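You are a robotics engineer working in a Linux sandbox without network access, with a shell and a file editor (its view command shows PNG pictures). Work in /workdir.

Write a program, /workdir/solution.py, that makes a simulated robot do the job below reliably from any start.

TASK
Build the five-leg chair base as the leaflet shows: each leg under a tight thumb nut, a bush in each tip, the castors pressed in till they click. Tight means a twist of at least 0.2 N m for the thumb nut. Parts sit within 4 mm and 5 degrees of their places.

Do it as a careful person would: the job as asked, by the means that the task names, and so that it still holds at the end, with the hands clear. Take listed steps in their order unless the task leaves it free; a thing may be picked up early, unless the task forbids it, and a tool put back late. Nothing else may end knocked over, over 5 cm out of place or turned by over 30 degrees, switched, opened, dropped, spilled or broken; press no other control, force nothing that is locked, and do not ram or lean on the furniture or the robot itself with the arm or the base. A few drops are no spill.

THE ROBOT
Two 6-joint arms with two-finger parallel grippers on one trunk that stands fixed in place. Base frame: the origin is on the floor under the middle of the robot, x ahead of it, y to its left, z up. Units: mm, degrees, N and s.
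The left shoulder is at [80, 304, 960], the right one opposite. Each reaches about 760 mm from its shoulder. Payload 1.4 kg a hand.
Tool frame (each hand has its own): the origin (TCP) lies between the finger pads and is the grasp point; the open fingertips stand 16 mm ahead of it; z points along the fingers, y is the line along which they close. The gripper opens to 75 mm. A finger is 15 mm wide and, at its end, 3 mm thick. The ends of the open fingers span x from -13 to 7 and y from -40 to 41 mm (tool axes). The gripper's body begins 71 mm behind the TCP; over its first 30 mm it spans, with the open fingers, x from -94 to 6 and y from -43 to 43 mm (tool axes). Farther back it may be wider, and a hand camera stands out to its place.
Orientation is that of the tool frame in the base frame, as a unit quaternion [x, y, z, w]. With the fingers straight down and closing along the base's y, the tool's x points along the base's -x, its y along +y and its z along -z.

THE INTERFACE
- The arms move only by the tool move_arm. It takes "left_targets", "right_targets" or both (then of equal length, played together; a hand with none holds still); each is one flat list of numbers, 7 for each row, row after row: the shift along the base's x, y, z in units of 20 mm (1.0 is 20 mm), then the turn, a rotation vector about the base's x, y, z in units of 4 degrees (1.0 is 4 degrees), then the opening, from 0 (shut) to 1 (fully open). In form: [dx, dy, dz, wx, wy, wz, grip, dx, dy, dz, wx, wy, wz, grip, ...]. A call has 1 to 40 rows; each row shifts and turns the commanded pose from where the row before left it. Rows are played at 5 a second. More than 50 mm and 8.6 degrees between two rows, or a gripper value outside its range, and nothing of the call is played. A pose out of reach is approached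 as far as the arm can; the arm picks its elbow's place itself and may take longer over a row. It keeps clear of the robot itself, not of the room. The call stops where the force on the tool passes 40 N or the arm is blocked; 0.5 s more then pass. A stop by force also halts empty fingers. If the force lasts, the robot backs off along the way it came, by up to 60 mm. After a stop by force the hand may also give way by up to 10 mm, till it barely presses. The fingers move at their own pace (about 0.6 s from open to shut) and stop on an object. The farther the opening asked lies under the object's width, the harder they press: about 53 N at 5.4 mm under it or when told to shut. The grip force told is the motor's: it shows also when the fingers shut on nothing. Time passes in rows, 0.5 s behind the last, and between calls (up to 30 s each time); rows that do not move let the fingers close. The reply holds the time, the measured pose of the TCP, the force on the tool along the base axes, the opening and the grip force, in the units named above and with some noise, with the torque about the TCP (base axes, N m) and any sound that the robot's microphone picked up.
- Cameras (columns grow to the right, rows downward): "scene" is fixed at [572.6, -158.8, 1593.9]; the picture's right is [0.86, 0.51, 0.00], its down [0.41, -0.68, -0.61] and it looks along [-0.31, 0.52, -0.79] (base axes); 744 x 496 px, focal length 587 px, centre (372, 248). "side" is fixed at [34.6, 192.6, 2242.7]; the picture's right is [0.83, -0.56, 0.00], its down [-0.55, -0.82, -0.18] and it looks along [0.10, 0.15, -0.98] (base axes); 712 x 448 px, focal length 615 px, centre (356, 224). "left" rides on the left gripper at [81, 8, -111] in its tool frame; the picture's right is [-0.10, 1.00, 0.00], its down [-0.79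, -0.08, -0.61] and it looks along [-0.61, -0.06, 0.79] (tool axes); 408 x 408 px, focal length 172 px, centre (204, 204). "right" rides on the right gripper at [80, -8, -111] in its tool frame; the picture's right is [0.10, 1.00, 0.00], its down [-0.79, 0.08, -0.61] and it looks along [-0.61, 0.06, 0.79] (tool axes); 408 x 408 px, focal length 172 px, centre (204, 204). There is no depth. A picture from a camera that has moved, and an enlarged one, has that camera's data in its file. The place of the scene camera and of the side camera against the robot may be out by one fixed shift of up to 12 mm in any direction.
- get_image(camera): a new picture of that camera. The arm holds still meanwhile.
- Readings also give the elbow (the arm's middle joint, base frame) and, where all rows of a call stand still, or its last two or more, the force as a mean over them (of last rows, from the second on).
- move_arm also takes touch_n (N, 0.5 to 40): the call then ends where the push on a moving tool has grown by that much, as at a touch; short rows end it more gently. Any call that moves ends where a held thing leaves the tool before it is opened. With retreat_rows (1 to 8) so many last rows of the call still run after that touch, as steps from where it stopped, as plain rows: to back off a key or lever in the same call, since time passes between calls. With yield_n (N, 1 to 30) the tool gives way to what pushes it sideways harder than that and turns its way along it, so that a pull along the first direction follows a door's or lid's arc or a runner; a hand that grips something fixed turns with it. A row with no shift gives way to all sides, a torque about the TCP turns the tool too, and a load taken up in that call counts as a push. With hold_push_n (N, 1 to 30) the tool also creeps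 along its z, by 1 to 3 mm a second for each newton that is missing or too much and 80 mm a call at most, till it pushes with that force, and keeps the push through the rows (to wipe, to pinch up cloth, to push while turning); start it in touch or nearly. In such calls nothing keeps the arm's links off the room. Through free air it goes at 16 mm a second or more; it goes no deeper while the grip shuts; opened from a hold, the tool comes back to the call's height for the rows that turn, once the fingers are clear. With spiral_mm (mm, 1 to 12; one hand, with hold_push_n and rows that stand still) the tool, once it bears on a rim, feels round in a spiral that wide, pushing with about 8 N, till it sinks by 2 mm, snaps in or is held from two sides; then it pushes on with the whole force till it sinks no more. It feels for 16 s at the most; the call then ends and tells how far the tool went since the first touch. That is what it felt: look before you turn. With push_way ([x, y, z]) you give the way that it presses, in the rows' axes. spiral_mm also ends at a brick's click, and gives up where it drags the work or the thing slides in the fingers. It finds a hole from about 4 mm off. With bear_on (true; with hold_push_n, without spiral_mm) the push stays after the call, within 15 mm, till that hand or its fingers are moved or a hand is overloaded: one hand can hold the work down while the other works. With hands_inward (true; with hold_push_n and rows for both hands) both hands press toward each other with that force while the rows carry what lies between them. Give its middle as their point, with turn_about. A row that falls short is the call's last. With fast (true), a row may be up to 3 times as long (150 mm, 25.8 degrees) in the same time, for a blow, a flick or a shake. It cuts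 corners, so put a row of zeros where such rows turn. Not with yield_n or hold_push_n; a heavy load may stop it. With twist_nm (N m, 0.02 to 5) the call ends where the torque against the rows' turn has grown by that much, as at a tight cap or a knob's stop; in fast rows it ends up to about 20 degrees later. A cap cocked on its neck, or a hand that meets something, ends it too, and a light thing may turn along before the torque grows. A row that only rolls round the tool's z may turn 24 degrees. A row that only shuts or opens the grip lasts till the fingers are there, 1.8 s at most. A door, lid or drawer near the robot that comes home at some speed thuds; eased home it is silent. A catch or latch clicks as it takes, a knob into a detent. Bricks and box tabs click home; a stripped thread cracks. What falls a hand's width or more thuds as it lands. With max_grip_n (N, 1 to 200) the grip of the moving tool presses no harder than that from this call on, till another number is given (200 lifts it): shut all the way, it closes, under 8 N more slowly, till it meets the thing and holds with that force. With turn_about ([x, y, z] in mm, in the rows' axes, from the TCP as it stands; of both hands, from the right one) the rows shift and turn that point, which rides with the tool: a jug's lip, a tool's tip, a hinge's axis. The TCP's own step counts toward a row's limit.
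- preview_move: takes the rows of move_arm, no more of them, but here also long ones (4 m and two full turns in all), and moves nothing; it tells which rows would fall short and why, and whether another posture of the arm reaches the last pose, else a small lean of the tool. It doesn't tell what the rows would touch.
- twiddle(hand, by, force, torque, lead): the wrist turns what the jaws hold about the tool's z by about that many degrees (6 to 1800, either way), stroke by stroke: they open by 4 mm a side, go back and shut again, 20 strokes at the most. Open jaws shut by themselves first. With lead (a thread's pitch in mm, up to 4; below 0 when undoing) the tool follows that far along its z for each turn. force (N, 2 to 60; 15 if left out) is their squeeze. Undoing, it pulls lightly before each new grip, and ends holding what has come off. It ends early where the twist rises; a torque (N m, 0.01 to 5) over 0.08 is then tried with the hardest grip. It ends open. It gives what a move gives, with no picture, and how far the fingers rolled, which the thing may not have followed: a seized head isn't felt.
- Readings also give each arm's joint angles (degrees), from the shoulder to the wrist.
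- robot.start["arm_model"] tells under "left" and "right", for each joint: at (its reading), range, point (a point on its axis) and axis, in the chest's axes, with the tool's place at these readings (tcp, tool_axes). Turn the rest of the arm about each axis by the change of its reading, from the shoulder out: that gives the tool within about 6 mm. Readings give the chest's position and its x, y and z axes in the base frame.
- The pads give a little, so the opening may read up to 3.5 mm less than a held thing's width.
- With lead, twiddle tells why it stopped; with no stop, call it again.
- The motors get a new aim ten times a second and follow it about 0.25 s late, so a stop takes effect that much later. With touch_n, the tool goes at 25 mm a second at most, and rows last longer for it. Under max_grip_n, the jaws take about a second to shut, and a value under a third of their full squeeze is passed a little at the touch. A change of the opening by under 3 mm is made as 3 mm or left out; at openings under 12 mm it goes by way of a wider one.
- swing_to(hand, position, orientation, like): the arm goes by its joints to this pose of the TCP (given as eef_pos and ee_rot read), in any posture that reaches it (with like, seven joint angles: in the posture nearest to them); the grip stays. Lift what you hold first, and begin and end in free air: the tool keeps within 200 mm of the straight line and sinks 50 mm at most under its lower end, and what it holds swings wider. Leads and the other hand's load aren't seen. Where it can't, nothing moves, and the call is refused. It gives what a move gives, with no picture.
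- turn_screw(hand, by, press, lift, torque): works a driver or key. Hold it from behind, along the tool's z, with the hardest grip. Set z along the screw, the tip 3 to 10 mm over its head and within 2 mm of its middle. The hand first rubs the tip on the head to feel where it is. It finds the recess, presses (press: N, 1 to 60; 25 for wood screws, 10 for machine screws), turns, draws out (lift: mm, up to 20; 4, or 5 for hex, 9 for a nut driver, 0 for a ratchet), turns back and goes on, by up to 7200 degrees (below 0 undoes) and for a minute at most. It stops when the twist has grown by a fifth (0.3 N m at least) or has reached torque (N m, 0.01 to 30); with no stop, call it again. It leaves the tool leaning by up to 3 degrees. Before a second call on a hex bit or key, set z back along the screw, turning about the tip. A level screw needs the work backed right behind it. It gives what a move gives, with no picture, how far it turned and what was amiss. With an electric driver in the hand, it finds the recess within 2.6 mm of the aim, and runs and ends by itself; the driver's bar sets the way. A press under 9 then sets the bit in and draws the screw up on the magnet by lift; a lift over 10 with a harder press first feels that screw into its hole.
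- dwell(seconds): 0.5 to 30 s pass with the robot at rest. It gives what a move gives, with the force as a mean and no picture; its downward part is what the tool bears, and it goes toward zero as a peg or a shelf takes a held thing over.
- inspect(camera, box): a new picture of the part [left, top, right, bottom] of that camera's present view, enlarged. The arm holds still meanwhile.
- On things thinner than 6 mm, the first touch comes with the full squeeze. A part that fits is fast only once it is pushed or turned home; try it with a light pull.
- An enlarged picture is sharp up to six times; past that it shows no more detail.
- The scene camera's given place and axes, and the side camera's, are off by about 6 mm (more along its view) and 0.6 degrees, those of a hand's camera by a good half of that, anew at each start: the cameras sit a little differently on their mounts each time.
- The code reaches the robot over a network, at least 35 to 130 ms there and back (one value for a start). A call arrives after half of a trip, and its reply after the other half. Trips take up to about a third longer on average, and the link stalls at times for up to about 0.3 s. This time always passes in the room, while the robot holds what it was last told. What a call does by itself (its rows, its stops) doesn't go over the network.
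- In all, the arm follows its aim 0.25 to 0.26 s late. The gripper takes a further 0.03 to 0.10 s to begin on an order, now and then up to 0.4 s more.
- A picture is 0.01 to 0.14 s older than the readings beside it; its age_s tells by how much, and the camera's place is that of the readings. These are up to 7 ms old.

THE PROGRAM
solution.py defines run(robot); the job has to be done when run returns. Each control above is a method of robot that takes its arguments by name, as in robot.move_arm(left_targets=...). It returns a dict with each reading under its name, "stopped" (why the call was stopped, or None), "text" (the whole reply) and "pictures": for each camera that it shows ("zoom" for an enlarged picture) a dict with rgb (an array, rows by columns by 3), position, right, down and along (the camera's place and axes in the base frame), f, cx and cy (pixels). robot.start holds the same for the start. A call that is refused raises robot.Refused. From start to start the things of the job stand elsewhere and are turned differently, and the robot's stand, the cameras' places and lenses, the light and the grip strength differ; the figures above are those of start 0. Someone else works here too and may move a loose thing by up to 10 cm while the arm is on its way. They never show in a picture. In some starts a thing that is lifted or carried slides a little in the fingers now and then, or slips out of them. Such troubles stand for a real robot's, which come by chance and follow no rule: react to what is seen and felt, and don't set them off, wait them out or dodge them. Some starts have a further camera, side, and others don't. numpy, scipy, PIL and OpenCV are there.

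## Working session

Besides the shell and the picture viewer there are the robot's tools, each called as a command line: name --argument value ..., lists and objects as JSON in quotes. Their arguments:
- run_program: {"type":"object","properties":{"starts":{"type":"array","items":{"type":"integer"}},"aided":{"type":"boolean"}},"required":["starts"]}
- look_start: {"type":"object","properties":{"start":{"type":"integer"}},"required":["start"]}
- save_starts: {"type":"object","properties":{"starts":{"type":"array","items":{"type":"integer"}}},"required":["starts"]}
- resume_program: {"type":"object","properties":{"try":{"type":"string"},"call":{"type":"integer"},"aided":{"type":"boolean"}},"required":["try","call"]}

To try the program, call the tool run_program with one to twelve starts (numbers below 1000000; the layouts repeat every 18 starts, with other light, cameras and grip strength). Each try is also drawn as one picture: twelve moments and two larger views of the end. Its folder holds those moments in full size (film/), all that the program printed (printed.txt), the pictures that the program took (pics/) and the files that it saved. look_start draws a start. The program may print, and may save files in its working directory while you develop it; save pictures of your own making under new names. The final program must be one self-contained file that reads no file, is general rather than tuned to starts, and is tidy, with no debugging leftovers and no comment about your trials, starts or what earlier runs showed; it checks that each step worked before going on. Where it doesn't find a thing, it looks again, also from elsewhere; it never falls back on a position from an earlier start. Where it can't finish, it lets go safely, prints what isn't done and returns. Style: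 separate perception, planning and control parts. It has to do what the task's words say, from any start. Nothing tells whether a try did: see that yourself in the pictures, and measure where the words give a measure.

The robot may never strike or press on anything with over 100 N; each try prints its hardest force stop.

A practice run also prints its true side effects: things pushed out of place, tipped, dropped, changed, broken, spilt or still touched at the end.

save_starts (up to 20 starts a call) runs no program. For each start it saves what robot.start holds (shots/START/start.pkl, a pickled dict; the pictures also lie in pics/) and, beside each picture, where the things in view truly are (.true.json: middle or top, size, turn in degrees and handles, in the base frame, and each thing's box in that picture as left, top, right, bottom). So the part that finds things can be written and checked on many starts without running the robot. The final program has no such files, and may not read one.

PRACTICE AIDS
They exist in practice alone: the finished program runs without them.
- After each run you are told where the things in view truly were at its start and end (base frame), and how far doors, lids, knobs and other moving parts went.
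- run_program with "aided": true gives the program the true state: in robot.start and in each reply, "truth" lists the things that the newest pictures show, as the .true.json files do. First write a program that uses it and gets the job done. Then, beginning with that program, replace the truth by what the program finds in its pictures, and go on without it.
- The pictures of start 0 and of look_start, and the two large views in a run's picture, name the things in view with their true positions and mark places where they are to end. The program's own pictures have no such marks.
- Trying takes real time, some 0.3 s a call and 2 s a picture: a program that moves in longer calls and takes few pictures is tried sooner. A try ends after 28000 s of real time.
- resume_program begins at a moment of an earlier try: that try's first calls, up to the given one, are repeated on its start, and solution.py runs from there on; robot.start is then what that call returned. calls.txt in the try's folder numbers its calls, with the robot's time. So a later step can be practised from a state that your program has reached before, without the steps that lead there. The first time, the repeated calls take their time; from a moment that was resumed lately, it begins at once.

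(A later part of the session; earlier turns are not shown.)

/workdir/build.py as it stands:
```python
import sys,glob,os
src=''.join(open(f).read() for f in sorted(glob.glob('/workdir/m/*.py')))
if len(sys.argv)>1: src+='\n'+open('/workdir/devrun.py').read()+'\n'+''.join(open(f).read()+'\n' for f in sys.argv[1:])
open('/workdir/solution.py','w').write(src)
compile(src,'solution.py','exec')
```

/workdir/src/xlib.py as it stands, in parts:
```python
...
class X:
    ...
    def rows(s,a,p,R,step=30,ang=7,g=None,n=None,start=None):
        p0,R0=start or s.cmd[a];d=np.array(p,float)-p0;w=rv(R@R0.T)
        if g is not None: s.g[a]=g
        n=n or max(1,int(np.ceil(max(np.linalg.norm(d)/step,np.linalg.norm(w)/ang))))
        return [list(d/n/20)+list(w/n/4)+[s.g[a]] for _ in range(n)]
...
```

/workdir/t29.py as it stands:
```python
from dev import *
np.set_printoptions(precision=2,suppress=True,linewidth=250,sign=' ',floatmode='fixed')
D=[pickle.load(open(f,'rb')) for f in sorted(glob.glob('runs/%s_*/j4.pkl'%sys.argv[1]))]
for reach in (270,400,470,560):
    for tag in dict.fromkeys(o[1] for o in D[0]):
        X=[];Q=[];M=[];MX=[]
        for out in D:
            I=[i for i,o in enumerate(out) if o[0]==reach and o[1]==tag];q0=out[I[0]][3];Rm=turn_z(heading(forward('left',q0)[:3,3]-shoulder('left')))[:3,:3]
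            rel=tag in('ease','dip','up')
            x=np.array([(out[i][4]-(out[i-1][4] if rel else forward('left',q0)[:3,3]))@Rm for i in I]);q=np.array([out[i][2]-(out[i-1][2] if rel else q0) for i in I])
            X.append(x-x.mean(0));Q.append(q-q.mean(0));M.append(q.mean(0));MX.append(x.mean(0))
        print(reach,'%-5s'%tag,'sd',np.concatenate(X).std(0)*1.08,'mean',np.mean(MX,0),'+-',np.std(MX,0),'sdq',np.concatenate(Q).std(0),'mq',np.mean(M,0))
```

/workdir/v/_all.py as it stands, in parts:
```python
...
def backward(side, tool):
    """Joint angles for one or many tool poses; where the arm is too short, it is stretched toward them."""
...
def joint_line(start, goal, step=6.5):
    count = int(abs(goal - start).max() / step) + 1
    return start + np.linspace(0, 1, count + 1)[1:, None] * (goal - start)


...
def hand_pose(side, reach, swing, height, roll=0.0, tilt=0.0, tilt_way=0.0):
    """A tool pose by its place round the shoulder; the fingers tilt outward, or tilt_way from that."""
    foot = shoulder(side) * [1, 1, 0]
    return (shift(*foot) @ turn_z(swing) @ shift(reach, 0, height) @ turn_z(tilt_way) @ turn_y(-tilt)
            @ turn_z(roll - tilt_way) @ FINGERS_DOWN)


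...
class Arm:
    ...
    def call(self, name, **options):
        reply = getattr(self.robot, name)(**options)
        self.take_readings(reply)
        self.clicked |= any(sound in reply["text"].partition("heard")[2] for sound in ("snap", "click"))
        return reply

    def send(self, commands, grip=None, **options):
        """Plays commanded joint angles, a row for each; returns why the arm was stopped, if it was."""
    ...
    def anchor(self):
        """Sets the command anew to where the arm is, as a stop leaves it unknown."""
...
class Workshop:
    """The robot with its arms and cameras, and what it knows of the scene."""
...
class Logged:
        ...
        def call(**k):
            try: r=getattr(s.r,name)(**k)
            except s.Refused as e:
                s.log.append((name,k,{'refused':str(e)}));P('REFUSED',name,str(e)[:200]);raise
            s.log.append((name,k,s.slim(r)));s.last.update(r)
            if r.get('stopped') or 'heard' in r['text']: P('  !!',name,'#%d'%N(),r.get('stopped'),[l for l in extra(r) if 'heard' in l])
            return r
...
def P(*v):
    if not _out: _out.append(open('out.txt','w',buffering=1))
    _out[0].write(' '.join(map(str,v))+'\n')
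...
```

```bash
cd /workdir && python t29.py 038
```

```text
270 a2    sd [ 0.70  0.38  0.63] mean [ 0.89  0.06 -0.02] +- [ 0.32  0.51  0.13] sdq [ 0.08  0.14  0.19  0.15  0.11  0.14] mq [-0.05  0.21 -0.25  0.06 -0.08 -0.06]
270 a4    sd [ 0.48  0.66  0.73] mean [ 1.13  0.13  0.04] +- [ 0.30  0.06  0.41] sdq [ 0.12  0.12  0.15  0.15  0.08  0.15] mq [-0.07  0.15 -0.21 -0.03 -0.10 -0.15]
270 a8    sd [ 0.45  0.42  0.55] mean [ 1.22 -0.05  0.20] +- [ 0.25  0.17  0.22] sdq [ 0.08  0.12  0.12  0.13  0.10  0.16] mq [-0.04  0.14 -0.24 -0.01 -0.11 -0.10]
270 b4    sd [ 0.77  0.95  0.70] mean [ 1.24 -0.21  0.02] +- [ 0.33  0.19  0.22] sdq [ 0.18  0.16  0.17  0.12  0.11  0.19] mq [-0.05  0.26 -0.32  0.06 -0.17 -0.07]
270 pre   sd [ 0.77  0.75  0.73] mean [ 0.95  0.02 -0.11] +- [ 0.37  0.04  0.33] sdq [ 0.15  0.17  0.21  0.17  0.09  0.19] mq [-0.09  0.24 -0.26  0.06 -0.16 -0.07]
270 ease  sd [ 0.37  0.28  0.07] mean [-0.10  0.25  0.20] +- [ 0.09  0.16  0.15] sdq [ 0.06  0.03  0.04  0.06  0.04  0.04] mq [-0.09 -0.06  0.02  0.02 -0.06 -0.03]
270 dip   sd [ 0.21  0.23  0.52] mean [-1.36  0.12 -4.91] +- [ 0.11  0.10  0.24] sdq [ 0.05  0.11  0.03  0.04  0.05  0.02] mq [-0.04  1.19 -0.07  0.10 -0.02  0.00]
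270 up    sd [ 0.26  0.30  0.51] mean [ 1.55  0.02  5.64] +- [ 0.01  0.04  0.15] sdq [ 0.05  0.12  0.02  0.04  0.03  0.02] mq [-0.01 -1.38  0.08 -0.12 -0.01 -0.00]
270 w     sd [ 0.50  0.27  0.25] mean [ 1.18  0.78  0.71] +- [ 0.49  0.22  0.41] sdq [ 0.07  0.03  0.04  0.13  0.09  0.03] mq [-0.36  0.08 -0.29  0.08 -0.42 -0.37]
270 wslow sd [ 0.64  0.23  0.18] mean [ 1.68  0.88  1.07] +- [ 0.26  0.07  0.46] sdq [ 0.05  0.02  0.02  0.15  0.13  0.03] mq [-0.40  0.05 -0.36  0.06 -0.46 -0.38]
400 a2    sd [ 0.83  0.49  0.81] mean [ 0.75 -0.13  1.32] +- [ 0.24  0.14  0.40] sdq [ 0.08  0.16  0.27  0.24  0.11  0.13] mq [-0.01 -0.04 -0.26  0.14 -0.09 -0.03]
400 a4    sd [ 0.87  0.54  0.97] mean [ 1.06 -0.24  1.62] +- [ 0.26  0.23  0.23] sdq [ 0.08  0.15  0.25  0.14  0.09  0.10] mq [-0.01 -0.07 -0.28  0.10 -0.14 -0.07]
400 a8    sd [ 0.64  0.44  0.74] mean [ 0.77  0.03  1.55] +- [ 0.18  0.11  0.30] sdq [ 0.05  0.13  0.16  0.15  0.12  0.11] mq [-0.03 -0.17 -0.11 -0.00 -0.09 -0.08]
400 b4    sd [ 0.54  0.48  0.81] mean [ 1.11  0.11  1.44] +- [ 0.44  0.57  0.47] sdq [ 0.08  0.11  0.20  0.20  0.13  0.09] mq [-0.07 -0.07 -0.24  0.03 -0.12  0.01]
400 pre   sd [ 0.53  0.70  0.91] mean [ 0.99 -0.27  1.56] +- [ 0.15  0.08  0.34] sdq [ 0.10  0.16  0.20  0.15  0.12  0.13] mq [ 0.01 -0.12 -0.19  0.02 -0.07  0.02]
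400 ease  sd [ 0.28  0.36  0.43] mean [-0.04  0.33  0.19] +- [ 0.07  0.09  0.20] sdq [ 0.05  0.07  0.04  0.08  0.03  0.05] mq [-0.07 -0.03  0.00  0.01 -0.07 -0.03]
400 dip   sd [ 0.22  0.26  0.83] mean [-1.06  0.31 -5.83] +- [ 0.05  0.11  0.09] sdq [ 0.04  0.13  0.04  0.04  0.04  0.03] mq [-0.05  0.93 -0.08  0.07 -0.01 -0.01]
400 up    sd [ 0.27  0.30  1.34] mean [ 1.13 -0.02  5.88] +- [ 0.10  0.07  0.48] sdq [ 0.04  0.20  0.04  0.03  0.04  0.02] mq [ 0.01 -0.94  0.08 -0.09  0.01  0.01]
400 w     sd [ 0.84  0.23  0.22] mean [ 0.88  0.07  1.97] +- [ 0.69  0.12  0.74] sdq [ 0.03  0.03  0.04  0.21  0.07  0.02] mq [-0.12 -0.13 -0.27  0.14 -0.28 -0.03]
400 wslow sd [ 0.79  0.35  0.14] mean [ 1.32  0.10  2.35] +- [ 0.79  0.05  0.73] sdq [ 0.05  0.02  0.02  0.18  0.11  0.02] mq [-0.13 -0.16 -0.31  0.10 -0.28 -0.03]
470 a2    sd [ 0.89  0.97  1.53] mean [-0.07  0.16  0.98] +- [ 0.21  0.11  1.20] sdq [ 0.10  0.46  0.74  0.50  0.09  0.17] mq [-0.04 -0.21  0.17 -0.06 -0.09 -0.08]
470 a4    sd [ 1.01  0.56  1.79] mean [-0.21  0.21  0.93] +- [ 0.53  0.05  0.59] sdq [ 0.07  0.33  0.62  0.42  0.09  0.13] mq [-0.03 -0.44  0.61 -0.33 -0.04 -0.07]
470 a8    sd [ 0.90  0.52  2.08] mean [-0.03  0.35  1.10] +- [ 0.78  0.11  0.90] sdq [ 0.06  0.39  0.60  0.39  0.09  0.09] mq [-0.07 -0.23  0.18 -0.07 -0.09 -0.08]
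470 b4    sd [ 1.26  0.68  1.55] mean [ 0.30  0.19  1.32] +- [ 0.36  0.34  0.29] sdq [ 0.07  0.37  0.75  0.44  0.08  0.17] mq [-0.06 -0.19  0.03 -0.04 -0.10  0.01]
470 pre   sd [ 1.20  0.62  1.82] mean [-0.21 -0.06  0.85] +- [ 0.60  0.08  0.64] sdq [ 0.07  0.38  0.89  0.47  0.09  0.13] mq [-0.02 -0.38  0.52 -0.27 -0.08 -0.04]
470 ease  sd [ 1.01  0.26  3.27] mean [ 0.33  0.34  1.06] +- [ 0.47  0.21  2.06] sdq [ 0.03  0.26  0.86  0.45  0.03  0.04] mq [-0.06  0.06 -0.38  0.21 -0.07 -0.01]
470 dip   sd [ 0.74  0.19  2.33] mean [-0.96  0.24 -4.55] +- [ 0.11  0.14  0.97] sdq [ 0.03  0.51  0.70  0.37  0.04  0.02] mq [-0.03  0.55  0.06  0.00 -0.01 -0.00]
470 up    sd [ 0.74  0.28  2.49] mean [ 1.16  0.21  6.37] +- [ 0.21  0.15  0.78] sdq [ 0.03  0.47  0.69  0.35  0.03  0.02] mq [-0.03 -0.78 -0.06  0.01 -0.00 -0.00]
470 w     sd [ 0.95  0.29  1.47] mean [ 0.82  0.57  6.27] +- [ 3.95  0.45  8.50] sdq [ 0.04  0.10  0.38  0.31  0.09  0.03] mq [-0.14 -0.58 -0.41  0.25 -0.25 -0.21]
470 wslow sd [ 0.95  0.23  1.41] mean [ 0.79  0.75  5.47] +- [ 3.74  0.25  7.59] sdq [ 0.03  0.18  0.47  0.44  0.09  0.02] mq [-0.14 -0.68 -0.03 -0.01 -0.19 -0.19]
560 a2    sd [ 0.99  0.61  1.63] mean [-0.11  0.02  2.85] +- [ 0.46  0.23  1.35] sdq [ 0.06  0.28  0.59  0.41  0.08  0.13] mq [-0.03 -0.20 -0.24  0.31 -0.11 -0.08]
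560 a4    sd [ 0.78  0.55  1.57] mean [ 0.18  0.17  3.22] +- [ 0.35  0.20  0.36] sdq [ 0.05  0.28  0.50  0.32  0.12  0.09] mq [-0.07 -0.20 -0.30  0.29 -0.18 -0.03]
560 a8    sd [ 0.69  0.37  1.87] mean [-0.32  0.07  2.21] +- [ 0.43  0.18  0.96] sdq [ 0.05  0.26  0.29  0.23  0.15  0.09] mq [-0.04 -0.27  0.03  0.12 -0.12 -0.04]
560 b4    sd [ 0.59  0.75  1.16] mean [ 0.04  0.16  3.34] +- [ 0.28  0.37  0.43] sdq [ 0.09  0.20  0.35  0.24  0.14  0.09] mq [-0.05 -0.22 -0.30  0.34 -0.13 -0.08]
560 pre   sd [ 0.89  0.53  1.87] mean [-0.16  0.04  3.22] +- [ 0.26  0.24  0.36] sdq [ 0.05  0.25  0.54  0.34  0.09  0.11] mq [-0.02 -0.30 -0.13  0.24 -0.07 -0.06]
560 ease  sd [ 0.46  0.42  0.85] mean [ 0.15  0.70  0.47] +- [ 0.13  0.13  0.42] sdq [ 0.04  0.06  0.17  0.12  0.04  0.03] mq [-0.10 -0.02 -0.05  0.02 -0.09 -0.03]
560 dip   sd [ 0.24  0.33  2.00] mean [-0.63  0.35 -5.95] +- [ 0.15  0.19  0.78] sdq [ 0.04  0.23  0.09  0.05  0.03  0.02] mq [-0.03  0.68 -0.11  0.08  0.01  0.00]
560 up    sd [ 0.33  0.35  2.42] mean [ 0.61  0.33  4.95] +- [ 0.19  0.18  1.51] sdq [ 0.04  0.27  0.17  0.09  0.04  0.01] mq [-0.04 -0.56  0.08 -0.09 -0.03  0.00]
560 w     sd [ 1.20  0.30  1.03] mean [ 0.32  2.15  5.46] +- [ 0.96  0.81  2.10] sdq [ 0.03  0.05  0.17  0.30  0.08  0.01] mq [-0.24 -0.55 -0.07  0.12 -0.07 -0.07]
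560 wslow sd [ 0.69  0.24  0.43] mean [ 1.18  2.03  6.91] +- [ 0.67  0.68  2.48] sdq [ 0.04  0.04  0.07  0.20  0.10  0.02] mq [-0.25 -0.58 -0.26  0.10 -0.16 -0.08]
```

```bash
cd /workdir && cat > x/j5.py <<'E'
def main(R):
    W=Workshop(R);arm=W.arms['left'];arm.anchor()
    np.set_printoptions(precision=2,suppress=True,linewidth=250,sign=' ',floatmode='fixed')
    bias=np.array([0,-.2,-.3,.1,0,0])
    q0=backward('left',hand_pose('left',472,-15,885,tilt=3));P(q0)
    arm.send(np.array(list(joint_line(arm.joints,q0))+[q0]*2),25)
    def test(tag,rows):
        arm.send(np.array([arm.joints+bias]*2));arm.send(np.array([q0+bias]*3));c=backward('left',arm.command);Q=[]
        for k in range(10):
            arm.call('move_arm',left_targets=np.ravel(rows(k)).tolist());Q.append(arm.joints-c)
        Q=np.array(Q);P('%-10s'%tag,'J3',Q[:,2],'sd of change',np.diff(Q,axis=0).std(0))
    g=25/75;Z=[0,0,0,0,0,0,g]
    def R7(i,v): r=list(Z);r[i]+=v;return r
    test('zero',lambda k:[Z]*3)
    test('grip',lambda k:[R7(6,.1*(k%2==0))]*3)
    for v in (.1,.3,.6,1,2,4): test('y %g'%v,lambda k:[R7(1,v/20),R7(1,-v/20),Z])
    for v in (.05,.2,.5): test('rz %g'%v,lambda k:[R7(5,v/4),R7(5,-v/4),Z])
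    test('y 1 +10',lambda k:[R7(1,1/20),R7(1,-1/20)]+[Z]*10)
    test('y 1 x10',lambda k:[R7(1,1/20),R7(1,-1/20)]*10+[Z])
    test('y1 one',lambda k:[R7(1,(-1)**k/20)])
    test('grip1',lambda k:[R7(6,.1*(k%2==0))])
E
python build.py x/j5.py
```

```text
(no output)
```

run_program --starts '[52]' --aided true

```text
start 52: the program ran to its end; ended at 274 s after 182 calls; force stops 0; side effects: none; picture: runs/039_start52/film.png
truly, at the start (base frame, mm): base hub middle [540.0, 150.0, 779.0], turned -90.0 degrees; base leg middle [395.0, 494.0, 760.0], turned -90.0 degrees; castor bush middle [375.0, -160.0, 760.0], turned -90.0 degrees; base leg middle [468.0, 473.0, 760.0], turned 95.0 degrees; castor bush middle [429.0, -142.0, 760.0], turned 43.0 degrees; base leg middle [523.0, 494.0, 760.0], turned -90.0 degrees; castor bush middle [530.0, -186.0, 760.0], turned 94.0 degrees; base leg middle [587.0, 494.0, 760.0], turned -90.0 degrees; castor bush middle [694.0, -83.0, 760.0], turned 91.0 degrees; base leg middle [651.0, 494.0, 760.0], turned -90.0 degrees; castor bush middle [653.0, -129.0, 760.0], turned 178.0 degrees; thumb nut middle [375.0, -100.0, 757.0], turned -90.0 degrees; braked castor middle [499.0, -370.0, 762.0], turned -131.0 degrees; thumb nut middle [437.0, -80.0, 757.0], turned 22.0 degrees; braked castor middle [466.0, -230.0, 788.0], turned 0.0 degrees; thumb nut middle [517.0, -95.0, 757.0], turned -58.0 degrees
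truly, at the end (base frame, mm): base hub middle [540.0, 150.0, 779.0], turned -90.0 degrees; base leg middle [395.0, 494.0, 760.0], turned -90.0 degrees; castor bush middle [375.0, -160.0, 760.0], turned -90.0 degrees; base leg middle [468.0, 473.0, 760.0], turned 95.0 degrees; castor bush middle [429.0, -142.0, 760.0], turned 43.0 degrees; base leg middle [523.0, 494.0, 760.0], turned -90.0 degrees; castor bush middle [530.0, -186.0, 760.0], turned 94.0 degrees; base leg middle [587.0, 494.0, 760.0], turned -90.0 degrees; castor bush middle [694.0, -83.0, 760.0], turned 91.0 degrees; base leg middle [651.0, 494.0, 760.0], turned -90.0 degrees; castor bush middle [653.0, -129.0, 760.0], turned 178.0 degrees; thumb nut middle [375.0, -100.0, 757.0], turned -90.0 degrees; braked castor middle [499.0, -370.0, 762.0], turned -131.0 degrees; thumb nut middle [437.0, -80.0, 757.0], turned 22.0 degrees; braked castor middle [466.0, -230.0, 788.0], turned 0.0 degrees; thumb nut middle [517.0, -95.0, 757.0], turned -58.0 degrees
```

```bash
cd /workdir && cat runs/039_start52/out.txt
```

```text
[15.00 63.31 29.32 84.37 90.00 -0.00]
zero       J3 [ 1.73  1.76  1.77  1.76  1.82  1.83  1.82  1.83  1.85  1.91] sd of change [ 0.01  0.02  0.03  0.02  0.00  0.00]
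grip       J3 [ 1.21  0.65  0.98  0.91  0.45  0.51  0.60  0.61  0.20  0.30] sd of change [ 0.03  0.14  0.29  0.14  0.01  0.03]
y 0.1      J3 [ 1.19  1.62  1.10  1.11  1.11  0.52  0.12  0.30  0.24  0.24] sd of change [ 0.02  0.16  0.32  0.18  0.01  0.01]
y 0.3      J3 [-0.05  0.64  0.65  0.72  1.12  0.93  1.09  1.13  0.01  0.20] sd of change [ 0.03  0.22  0.47  0.27  0.01  0.01]
y 0.6      J3 [ 1.13  0.99  0.99  0.99  0.53  0.93  0.39  0.93  0.53  0.53] sd of change [ 0.05  0.17  0.35  0.17  0.01  0.01]
y 1        J3 [ 0.94  0.71  0.71  0.48  0.89  0.17  0.62 -0.11  0.62  0.53] sd of change [ 0.03  0.24  0.48  0.25  0.00  0.04]
y 2        J3 [-0.93 -1.29 -0.37 -0.38 -0.91 -0.71 -0.32 -0.08  0.02  0.12] sd of change [ 0.02  0.20  0.40  0.21  0.01  0.01]
y 4        J3 [-0.48 -0.81 -0.38  0.12  0.12 -0.91  0.01 -1.17 -1.22 -1.19] sd of change [ 0.05  0.32  0.65  0.34  0.01  0.06]
rz 0.05    J3 [-1.48 -0.69 -0.69 -1.62 -1.62 -1.63 -0.76 -0.89 -1.36 -1.10] sd of change [ 0.03  0.26  0.53  0.27  0.01  0.01]
rz 0.2     J3 [ 1.07  2.23  1.54  1.54  2.03  2.04  1.70  1.63  2.09  2.30] sd of change [ 0.05  0.20  0.50  0.28  0.01  0.01]
rz 0.5     J3 [ 1.25  1.44  1.81  1.69  1.69  0.90  1.69  1.69  1.30  1.30] sd of change [ 0.02  0.21  0.42  0.23  0.01  0.00]
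y 1 +10    J3 [ 2.19  1.53  0.86  1.45  1.07  1.34  1.23  1.23  1.82  1.43] sd of change [ 0.04  0.22  0.46  0.23  0.01  0.01]
y 1 x10    J3 [ 1.30  1.80  0.22  0.94  1.72  1.14  0.94  1.53  1.54  1.10] sd of change [ 0.06  0.37  0.73  0.39  0.01  0.05]
y1 one     J3 [-0.48  0.22  0.23  0.22  0.54 -0.29 -0.29 -0.29 -1.14 -0.38] sd of change [ 0.06  0.27  0.53  0.27  0.02  0.03]
grip1      J3 [-1.50 -0.97 -1.49 -0.96 -1.79 -1.49 -1.88 -1.47 -1.87 -1.47] sd of change [ 0.03  0.24  0.50  0.27  0.02  0.00]
END t274 cpu1
```

```bash
cd /workdir; ls; wc -l m/*; cat build.py; cat x/o.py; cat ed.py
```

```text
build.py
cmd.py
dev.py
devrun.py
e1.py
e2.py
ed.py
exp1.py
exp2.py
exp3.py
exp4.py
fit1.pkl
fit1.py
fit2.pkl
fit2.py
fit3.py
fit4.py
fit5.py
fit6.py
jl.py
kinfit.py
last.sh
m
m_033
mon.sh
mont.py
p1.py
p2.py
pics
plot.py
rt.py
runs
shots
show.py
solution.py
src
start0
t1.py
t10.py
t11.py
t12.py
t13.py
t14.py
t15.py
t16.py
t17.py
t18.py
t19.py
t2.py
t20.py
t21.py
t22.py
t23.py
t24.py
t25.py
t26.py
t27.py
t28.py
t29.py
t3.py
t4.py
t5.py
t6.py
t7.py
t8.py
t9.py
tab.py
v
x
    19 m/00_head.py
   104 m/10_geometry.py
   402 m/20_models.py
    68 m/25_errors.py
   306 m/30_vision.py
    64 m/35_search.py
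   286 m/40_parts.py
   136 m/45_scene.py
    81 m/50_space.py
   374 m/55_grasps.py
   256 m/60_control.py
   273 m/70_looking.py
   302 m/75_skills.py
   143 m/80_job.py
  2814 total
import sys,glob,os
src=''.join(open(f).read() for f in sorted(glob.glob('/workdir/m/*.py')))
if len(sys.argv)>1: src+='\n'+open('/workdir/devrun.py').read()+'\n'+''.join(open(f).read()+'\n' for f in sys.argv[1:])
open('/workdir/solution.py','w').write(src)
compile(src,'solution.py','exec')
ONLY=(0,4);HARD=True;TMAX=2300;TRMAX=7
def sub(f,a,b,n=1):
    f='/workdir/m/'+f if '/' not in f else f
    s=open(f).read();assert a in s,(f,a);open(f,'w').write(s.replace(a,b,n))
def between(f,a,b,new):
    f='/workdir/m/'+f if '/' not in f else f
    s=open(f).read();i=s.index(a);j=s.index(b,i+1) if b else len(s);open(f,'w').write(s[:i]+new+s[j:])
```

```bash
cd /workdir; cat m/00_head.py m/10_geometry.py m/60_control.py
```

```text
"""Builds the five-leg chair base: legs, thumb nuts, bushes, castors.

Lengths are in mm and angles in degrees. A pose is a 4 x 4 matrix in the base
frame. The file has these parts: geometry, models, perception, planning,
control and the job itself.
"""
import collections
import contextlib
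import functools
import itertools

import cv2
import numpy as np
from scipy.spatial.transform import Rotation


class Trouble(Exception):
    """A step could not be done as planned."""


# =============================================================================
# Geometry
# =============================================================================

UP = np.array([0.0, 0.0, 1.0])


def shift(x=0.0, y=0.0, z=0.0):
    """Pose of a pure shift; arrays give a stack of poses."""
    x, y, z = np.broadcast_arrays(x, y, z)
    pose = np.tile(np.eye(4), x.shape + (1, 1))
    pose[..., 0, 3], pose[..., 1, 3], pose[..., 2, 3] = x, y, z
    return pose


def _turn(angle, i, j):
    angle = np.radians(angle)
    pose = np.tile(np.eye(4), np.shape(angle) + (1, 1))
    pose[..., i, i] = pose[..., j, j] = np.cos(angle)
    pose[..., j, i] = np.sin(angle)
    pose[..., i, j] = -np.sin(angle)
    return pose


def turn_x(angle):
    return _turn(angle, 1, 2)


def turn_y(angle):
    return _turn(angle, 2, 0)


def turn_z(angle):
    return _turn(angle, 0, 1)


def make_pose(position, rotation):
    pose = np.eye(4)
    pose[:3, :3], pose[:3, 3] = rotation, position
    return pose


def inverse(pose):
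    result = np.array(pose)
    result[..., :3, :3] = np.swapaxes(pose[..., :3, :3], -1, -2)
    result[..., :3, 3] = -(result[..., :3, :3] @ pose[..., :3, 3:])[..., 0]
    return result


def transform(pose, points):
    """Points (n, 3) under a pose or a stack of poses; a single point stays one."""
    points = np.asarray(points, float)
    if points.ndim == 1:
        return pose[..., :3, :3] @ points + pose[..., :3, 3]
    return points @ np.swapaxes(pose[..., :3, :3], -1, -2) + pose[..., None, :3, 3]


def nudge(step, pivot):
    """The motion that turns by step[3:] about the pivot and shifts by step[:3]."""
    rotation = Rotation.from_rotvec(step[3:], degrees=True).as_matrix()
    return make_pose(pivot - rotation @ pivot + step[:3], rotation)


def about_upright(point, angle):
    """The turn, or turns, about the upright through a point."""
    return shift(*point) @ turn_z(angle) @ shift(*-point)


def difference(goal, pose):
    """Shift and rotation vector that lead from a pose to the goal."""
    rotation = Rotation.from_matrix(goal[..., :3, :3] @ np.swapaxes(pose[..., :3, :3], -1, -2))
    return np.concatenate([goal[..., :3, 3] - pose[..., :3, 3], rotation.as_rotvec(degrees=True)], -1)


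def blend(start, goal, share):
    return nudge(difference(goal, start) * share, start[:3, 3]) @ start


def length(vector):
    return np.linalg.norm(vector, axis=-1)


def unit(vector):
    return vector / np.maximum(length(vector), 1e-9)[..., None]


def heading(vector):
    return np.degrees(np.arctan2(vector[..., 1], vector[..., 0]))


def angle_between(a, b):
    return np.degrees(np.arccos(np.clip((unit(a) * unit(b)).sum(-1), -1, 1)))


def wrap(angle, period=360.0):
    return (angle + period / 2) % period - period / 2


def righted(pose, axis, toward=UP):
    """The pose after the least turn about its origin that lays axis onto toward."""
    normal = unit(np.cross(axis, toward)) * angle_between(axis, toward)
    return nudge(np.r_[0, 0, 0, normal], pose[:3, 3]) @ pose



# =============================================================================
# Control
# =============================================================================

class Arm:
    """One arm: its readings, its true pose and its moves.

    Friction makes a joint trail its command by LAG, and load by a bias that is
    learnt on the way, so every path is played with that much lead. Steps too small
    for that are made by short kicks of the command.
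    """

    LAG = np.array([0.33, 1.3, 0.75, 0.62, 0.57, 0.53])
    KICK_YIELD = np.array([0.6, 0.5, 0.65, 0.35, 0.33, 0.4])
    STIFFNESS = np.array([80.0, 80.0, 80.0, 10.0, 10.0, 10.0])      # N m / rad
    ROW_SHIFT, ROW_TURN, MAX_ROWS = 48.0, 8.3, 40
    RESOLUTION = np.repeat([0.1, 0.01], 3)                          # of a row

    def __init__(self, robot, side, picture):
        self.robot, self.side, self.lens = robot, side, Lens(picture)
        self.take_readings(robot.start)
        self.command, self.grip = forward(side, self.joints), self.width
        self.errors = ArmErrors(side, inverse(self.command) @ stated_camera_pose(picture))
        self.sense, self.correction = np.zeros(6), np.eye(4)
        self.bias = np.array([0.0, -0.3, 0.0, 0.0, 0.0, 0.0])
        self.kick_threshold = np.outer([1.7, 1.7], self.LAG)
        self.load, self.hold = None, None       # the part in the fingers and its pose in the tool frame
        self.clicked = False

    # ---- readings and true poses

    def take_readings(self, reply):
        joints, position, quaternion, force, moment = (
            np.array(reply[f"{self.side}_{name}"], float)
            for name in ("joint angles", "eef_pos", "ee_rot", "contact_force", "moment"))
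        joints = np.delete(joints, 2)
        pose = make_pose(position, Rotation.from_quat(quaternion).as_matrix())
        weights = np.array([1.0, 1.0, 1.0, 0.5, 0.5, 0.5])
        slopes = jacobian(self.side, joints) * weights[:, None]
        miss = difference(pose, forward(self.side, joints)) * weights
        self.joints = joints + np.linalg.solve(slopes.T @ slopes + np.eye(6), slopes.T @ miss)
        self.force, self.moment = force, moment
        self.width, self.squeeze = reply[f"{self.side}_grip_width"], reply[f"{self.side}_finger_force"]

    def tool_at(self, joints):
        return self.correction @ self.errors.links(joints, self.sense)[-1]

    @property
    def tool(self):
        return self.tool_at(self.joints)

    def joints_for(self, tool):
        return within_limits(self.errors.joints_for(inverse(self.correction) @ tool))

    def correct(self, camera):
        """Takes the camera's fitted pose as the truth round about here."""
        self.correction = camera.pose @ inverse(self.tool @ self.errors.mount()) @ self.correction

    @property
    def load_pose(self):
        return self.tool @ self.hold

    def points(self):
        """Points on the hand and on what it holds (tool frame)."""
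        load = transform(self.hold, self.load.shape.points[::3]) if self.load else np.zeros((0, 3))
        return np.r_[finger_points(self.width), hand_points(self.side, self.width), load]

    # ---- pictures

    def view(self, picture, camera=None):
        """A view of this arm's camera, in which the hand itself is hidden."""
        view = View(picture, camera or Camera(self.tool @ self.errors.mount()))
        for corners in hand_hulls(self.width):
            view.hide(transform(view.camera.pose @ inverse(self.errors.mount()), corners), 1.0)
        return view

    def picture(self):
        return self.robot.get_image(camera=self.side)["pictures"][self.side]

    def look(self):
        return self.view(self.picture())

    def look_at(self, point, radius, camera=None):
        """An enlarged view round a point, or None where the camera does not cover it."""
        camera = camera or Camera(self.tool @ self.errors.mount())
        box = self.lens.box_round(transform(inverse(camera.pose), point), radius)
        return box and self.view(self.robot.inspect(camera=self.side, box=box)["pictures"]["zoom"], camera)

    # ---- moves

    def call(self, name, **options):
        reply = getattr(self.robot, name)(**options)
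        self.take_readings(reply)
        self.clicked |= any(sound in reply["text"].partition("heard")[2] for sound in ("snap", "click"))
        return reply

    def send(self, commands, grip=None, **options):
        """Plays commanded joint angles, a row for each; returns why the arm was stopped, if it was."""
        self.grip = float(np.clip(self.grip if grip is None else grip, 0, FULL_OPENING))
        rows = []
        for goal in forward(self.side, commands):
            step = difference(goal, self.command)
            for left in range(int(max(length(step[:3]) / self.ROW_SHIFT, length(step[3:]) / self.ROW_TURN)) + 1, 0, -1):
                step = np.round(difference(goal, self.command) / left / self.RESOLUTION) * self.RESOLUTION
                self.command = nudge(step, self.command[:3, 3]) @ self.command
                rows.append(np.r_[step[:3] / 20, step[3:] / 4, self.grip / FULL_OPENING])
        for first in range(0, len(rows), self.MAX_ROWS):
            targets = np.concatenate(rows[first:first + self.MAX_ROWS]).tolist()
            stopped = self.call("move_arm", **{f"{self.side}_targets": targets}, **options)["stopped"]
            if stopped:
                self.anchor()
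                if self.load and "left the tool" in stopped:
                    raise Trouble(f"the {self.load.kind} slipped out of the fingers")
                return stopped
        return None

    def anchor(self):
        """Sets the command anew to where the arm is, as a stop leaves it unknown."""
        goal, self.command = forward(self.side, within_limits(self.joints + self.bias)), forward(self.side, self.joints)
        with contextlib.suppress(self.robot.Refused):
            self.call("swing_to", hand=self.side, position=goal[:3, 3].tolist(),
                      orientation=Rotation.from_matrix(goal[:3, :3]).as_quat().tolist(),
                      like=np.insert(self.joints, 2, 0).tolist())
            self.command = goal

    def lead(self, force, point=None):
        """How far the joints' commands must run ahead for a point on the tool (base frame) to push so."""
        return np.degrees(np.degrees(jacobian(self.side, self.joints, point)[:3].T @ force) / 1000 / self.STIFFNESS)

    def go(self, path, grip=None, rest=2, force=None, again=True):
        """Moves along a path of joint readings; one through free air (with no force) refines the bias."""
        commands, joints, run = [], self.joints, np.zeros(6)
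        ahead = self.bias + (0 if force is None else self.lead(force))
        for target in path:
            step, joints = target - joints, target
            self.sense = np.clip(self.sense + step / 0.1, -1, 1)
            run = np.where(run * step < 0, 0, run) + step
            commands.append(target + ahead + self.LAG * np.clip(run / 0.1, -1, 1))
        stopped = self.send(commands + commands[-1:] * rest, grip)
        if stopped and again and self.joints[2] < STRETCHED:
            self.go(path[length(path - self.joints).argmin():], grip, rest, force, False)
        elif stopped:
            raise Trouble(f"the {self.side} arm was {stopped}")
        elif force is None and rest >= 2:
            self.bias = self.bias + 0.4 * (abs(run) > 1.2) * np.clip(joints - self.joints, -0.8, 0.8)

    def lift(self, height, step=8.0):
        self.go(self.line(raised(self.errors, self.tool, height), step))

    def push(self, goal, force, point=None, stir=0.0):
        """Aims for a goal close by, and pushes with that force besides; stir is a level force that goes once round."""
        joints = self.joints_for(goal)
        ways = np.sign(joints - self.joints) * (abs(joints - self.joints) > 0.3)
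        self.sense = np.where(ways, ways, self.sense)
        turns = np.arange(0, 406, 45.0) if stir else []
        forces = [force + transform(turn_z(turn), [stir, 0, 0]) for turn in turns] + [force] * 3
        return self.send([joints + self.bias + self.LAG * ways + self.lead(each, point) for each in forces])

    def set_grip(self, grip, rows=3, **options):
        """Opens or shuts the fingers while the joints are left at ease."""
        return self.send([self.joints + self.bias] * rows, grip, **options)

    def line(self, goal, step=12.0):
        """Joint readings along the straight line from the tool's true pose to the goal."""
        start = self.tool
        way = difference(goal, start)
        count = int(max(length(way[:3]), 4 * length(way[3:])) / step) + 1
        joints = self.joints_for(np.array([blend(start, goal, k / count) for k in range(count + 1)]))
        sense = np.clip(self.sense + (joints[-1] - joints[0]) / 0.1, -1, 1)
        return joints[1:] + ArmErrors.BACKLASH * sense

    def kick(self, steps):
        """Shifts joints by fractions of a degree, and learns how hard a kick that takes."""
        before, ways, kicked = self.joints, (steps > 0).astype(int), np.flatnonzero(steps)
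        ease = before + self.bias
        push = np.sign(steps) * self.kick_threshold[ways, np.arange(6)] + steps / self.KICK_YIELD
        self.send([ease, ease + push, ease])
        moved = self.joints - before
        short = np.sign(steps) * (steps - moved) / self.KICK_YIELD
        self.kick_threshold[ways[kicked], kicked] += 0.5 * np.clip(short, -0.6, 0.6)[kicked]
        self.kick_threshold = np.clip(self.kick_threshold, 0.7 * self.LAG, 4 * self.LAG)
        self.sense = np.clip(self.sense + np.where(steps != 0, moved, 0) / 0.1, -1, 1)

    def dip_angle(self, point, height):
        """The turn of the shoulder alone that takes a point (tool frame) to that height."""
        angle = 0.0
        for _ in range(3):
            joints = self.joints + angle * np.eye(6)[1]
            place = transform(self.tool_at(joints), point)
            angle += (height - place[2]) / jacobian(self.side, joints, place)[2, 1]
        return angle

    def dip(self, point, height, push=0.0):
        """Lowers or lifts by the shoulder alone, so that the other joints stay exactly put."""
        angle = self.dip_angle(point, height)
        lead = np.sign(angle) * self.LAG[1] + self.lead(-push * UP)[1]
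        ease, count = self.joints + self.bias, int(abs(angle) / 0.6) + 1
        turns = np.r_[lead * 0.7, lead + np.linspace(0, angle, count + 1)[1:], lead + angle]
        self.sense[1] = np.sign(angle)
        self.send(ease + turns[:, None] * np.eye(6)[1])

    def settle(self, point, height, tolerance=1.2):
        """Dips, with more lead each time, till the point is at that height; returns how far over it the point stays."""
        extra = 0.0
        for _ in range(4):
            self.dip(point, height - extra)
            miss = transform(self.tool, point)[2] - height
            if abs(miss) < tolerance:
                break
            extra += np.clip(0.9 * miss, -4, 4)
        return miss

    def trim(self, goal, point, tolerance, tilt_weight=0.4, yaw_weight=0.6):
        """Kicks the joints till a dip would take the point (tool frame) to its place at the goal; returns how often."""
        target = transform(goal, point)
        for kicks in range(7):
            joints = self.joints + self.dip_angle(point, target[2]) * np.eye(6)[1]
            tool = self.tool_at(joints)
            miss = np.r_[target - transform(tool, point), difference(goal, tool)[3:]]
            weights = np.array([1, 1, 10, tilt_weight, tilt_weight, yaw_weight + 0.01])
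            coarse = length(miss[:2]) > 2.5 or length(miss[3:] * weights[3:]) > 0.7
            if length(miss[:2]) < tolerance and not coarse:
                break
            costs = np.array([0.3, 0.01, 0.6, 0.2, 0.2, 0.3] if coarse else [1e3, 0.01, 1e3, 0.2, 0.2, 1e3])
            slopes = jacobian(self.side, joints, transform(tool, point)) * weights[:, None]
            steps = np.linalg.solve(slopes.T @ slopes + np.diag(costs ** 2), slopes.T @ (miss * weights))
            steps[1] = 0
            self.kick(np.where(abs(steps) > [0.06, 1, 0.15, 0.03, 0.04, 0.15], np.clip(0.85 * steps, -0.8, 0.8), 0))
        return kicks

    def lower(self, goal, point):
        """Takes the tool straight down to a pose, with the least error at that point (tool frame)."""
        self.go(self.line(shift(z=3) @ goal, 6))
        if self.force[2] < 13:
            self.trim(goal, point, 1.2)
            if self.settle(point, transform(goal, point)[2]) < 4.5:
                return
        raise Trouble("the hand met something on its way down")

    def release(self, spare, lift):
        """Eases the joints, opens the fingers by that much and lifts them away."""
        self.set_grip(0, 2)
        self.load = None
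        self.set_grip(self.width + spare)
        self.lift(lift)

    def is_caught(self):
        """Whether the tool fails to follow a slight push to either side."""
        start, places = self.tool, []
        aside = unit(np.cross(UP, start[:3, 3] - shoulder(self.side)))
        for step in (4, -4, 0):
            self.push(shift(*step * aside) @ start, np.zeros(3))
            places.append(self.tool[:3, 3] @ aside)
        return places[0] - places[1] < 4
```

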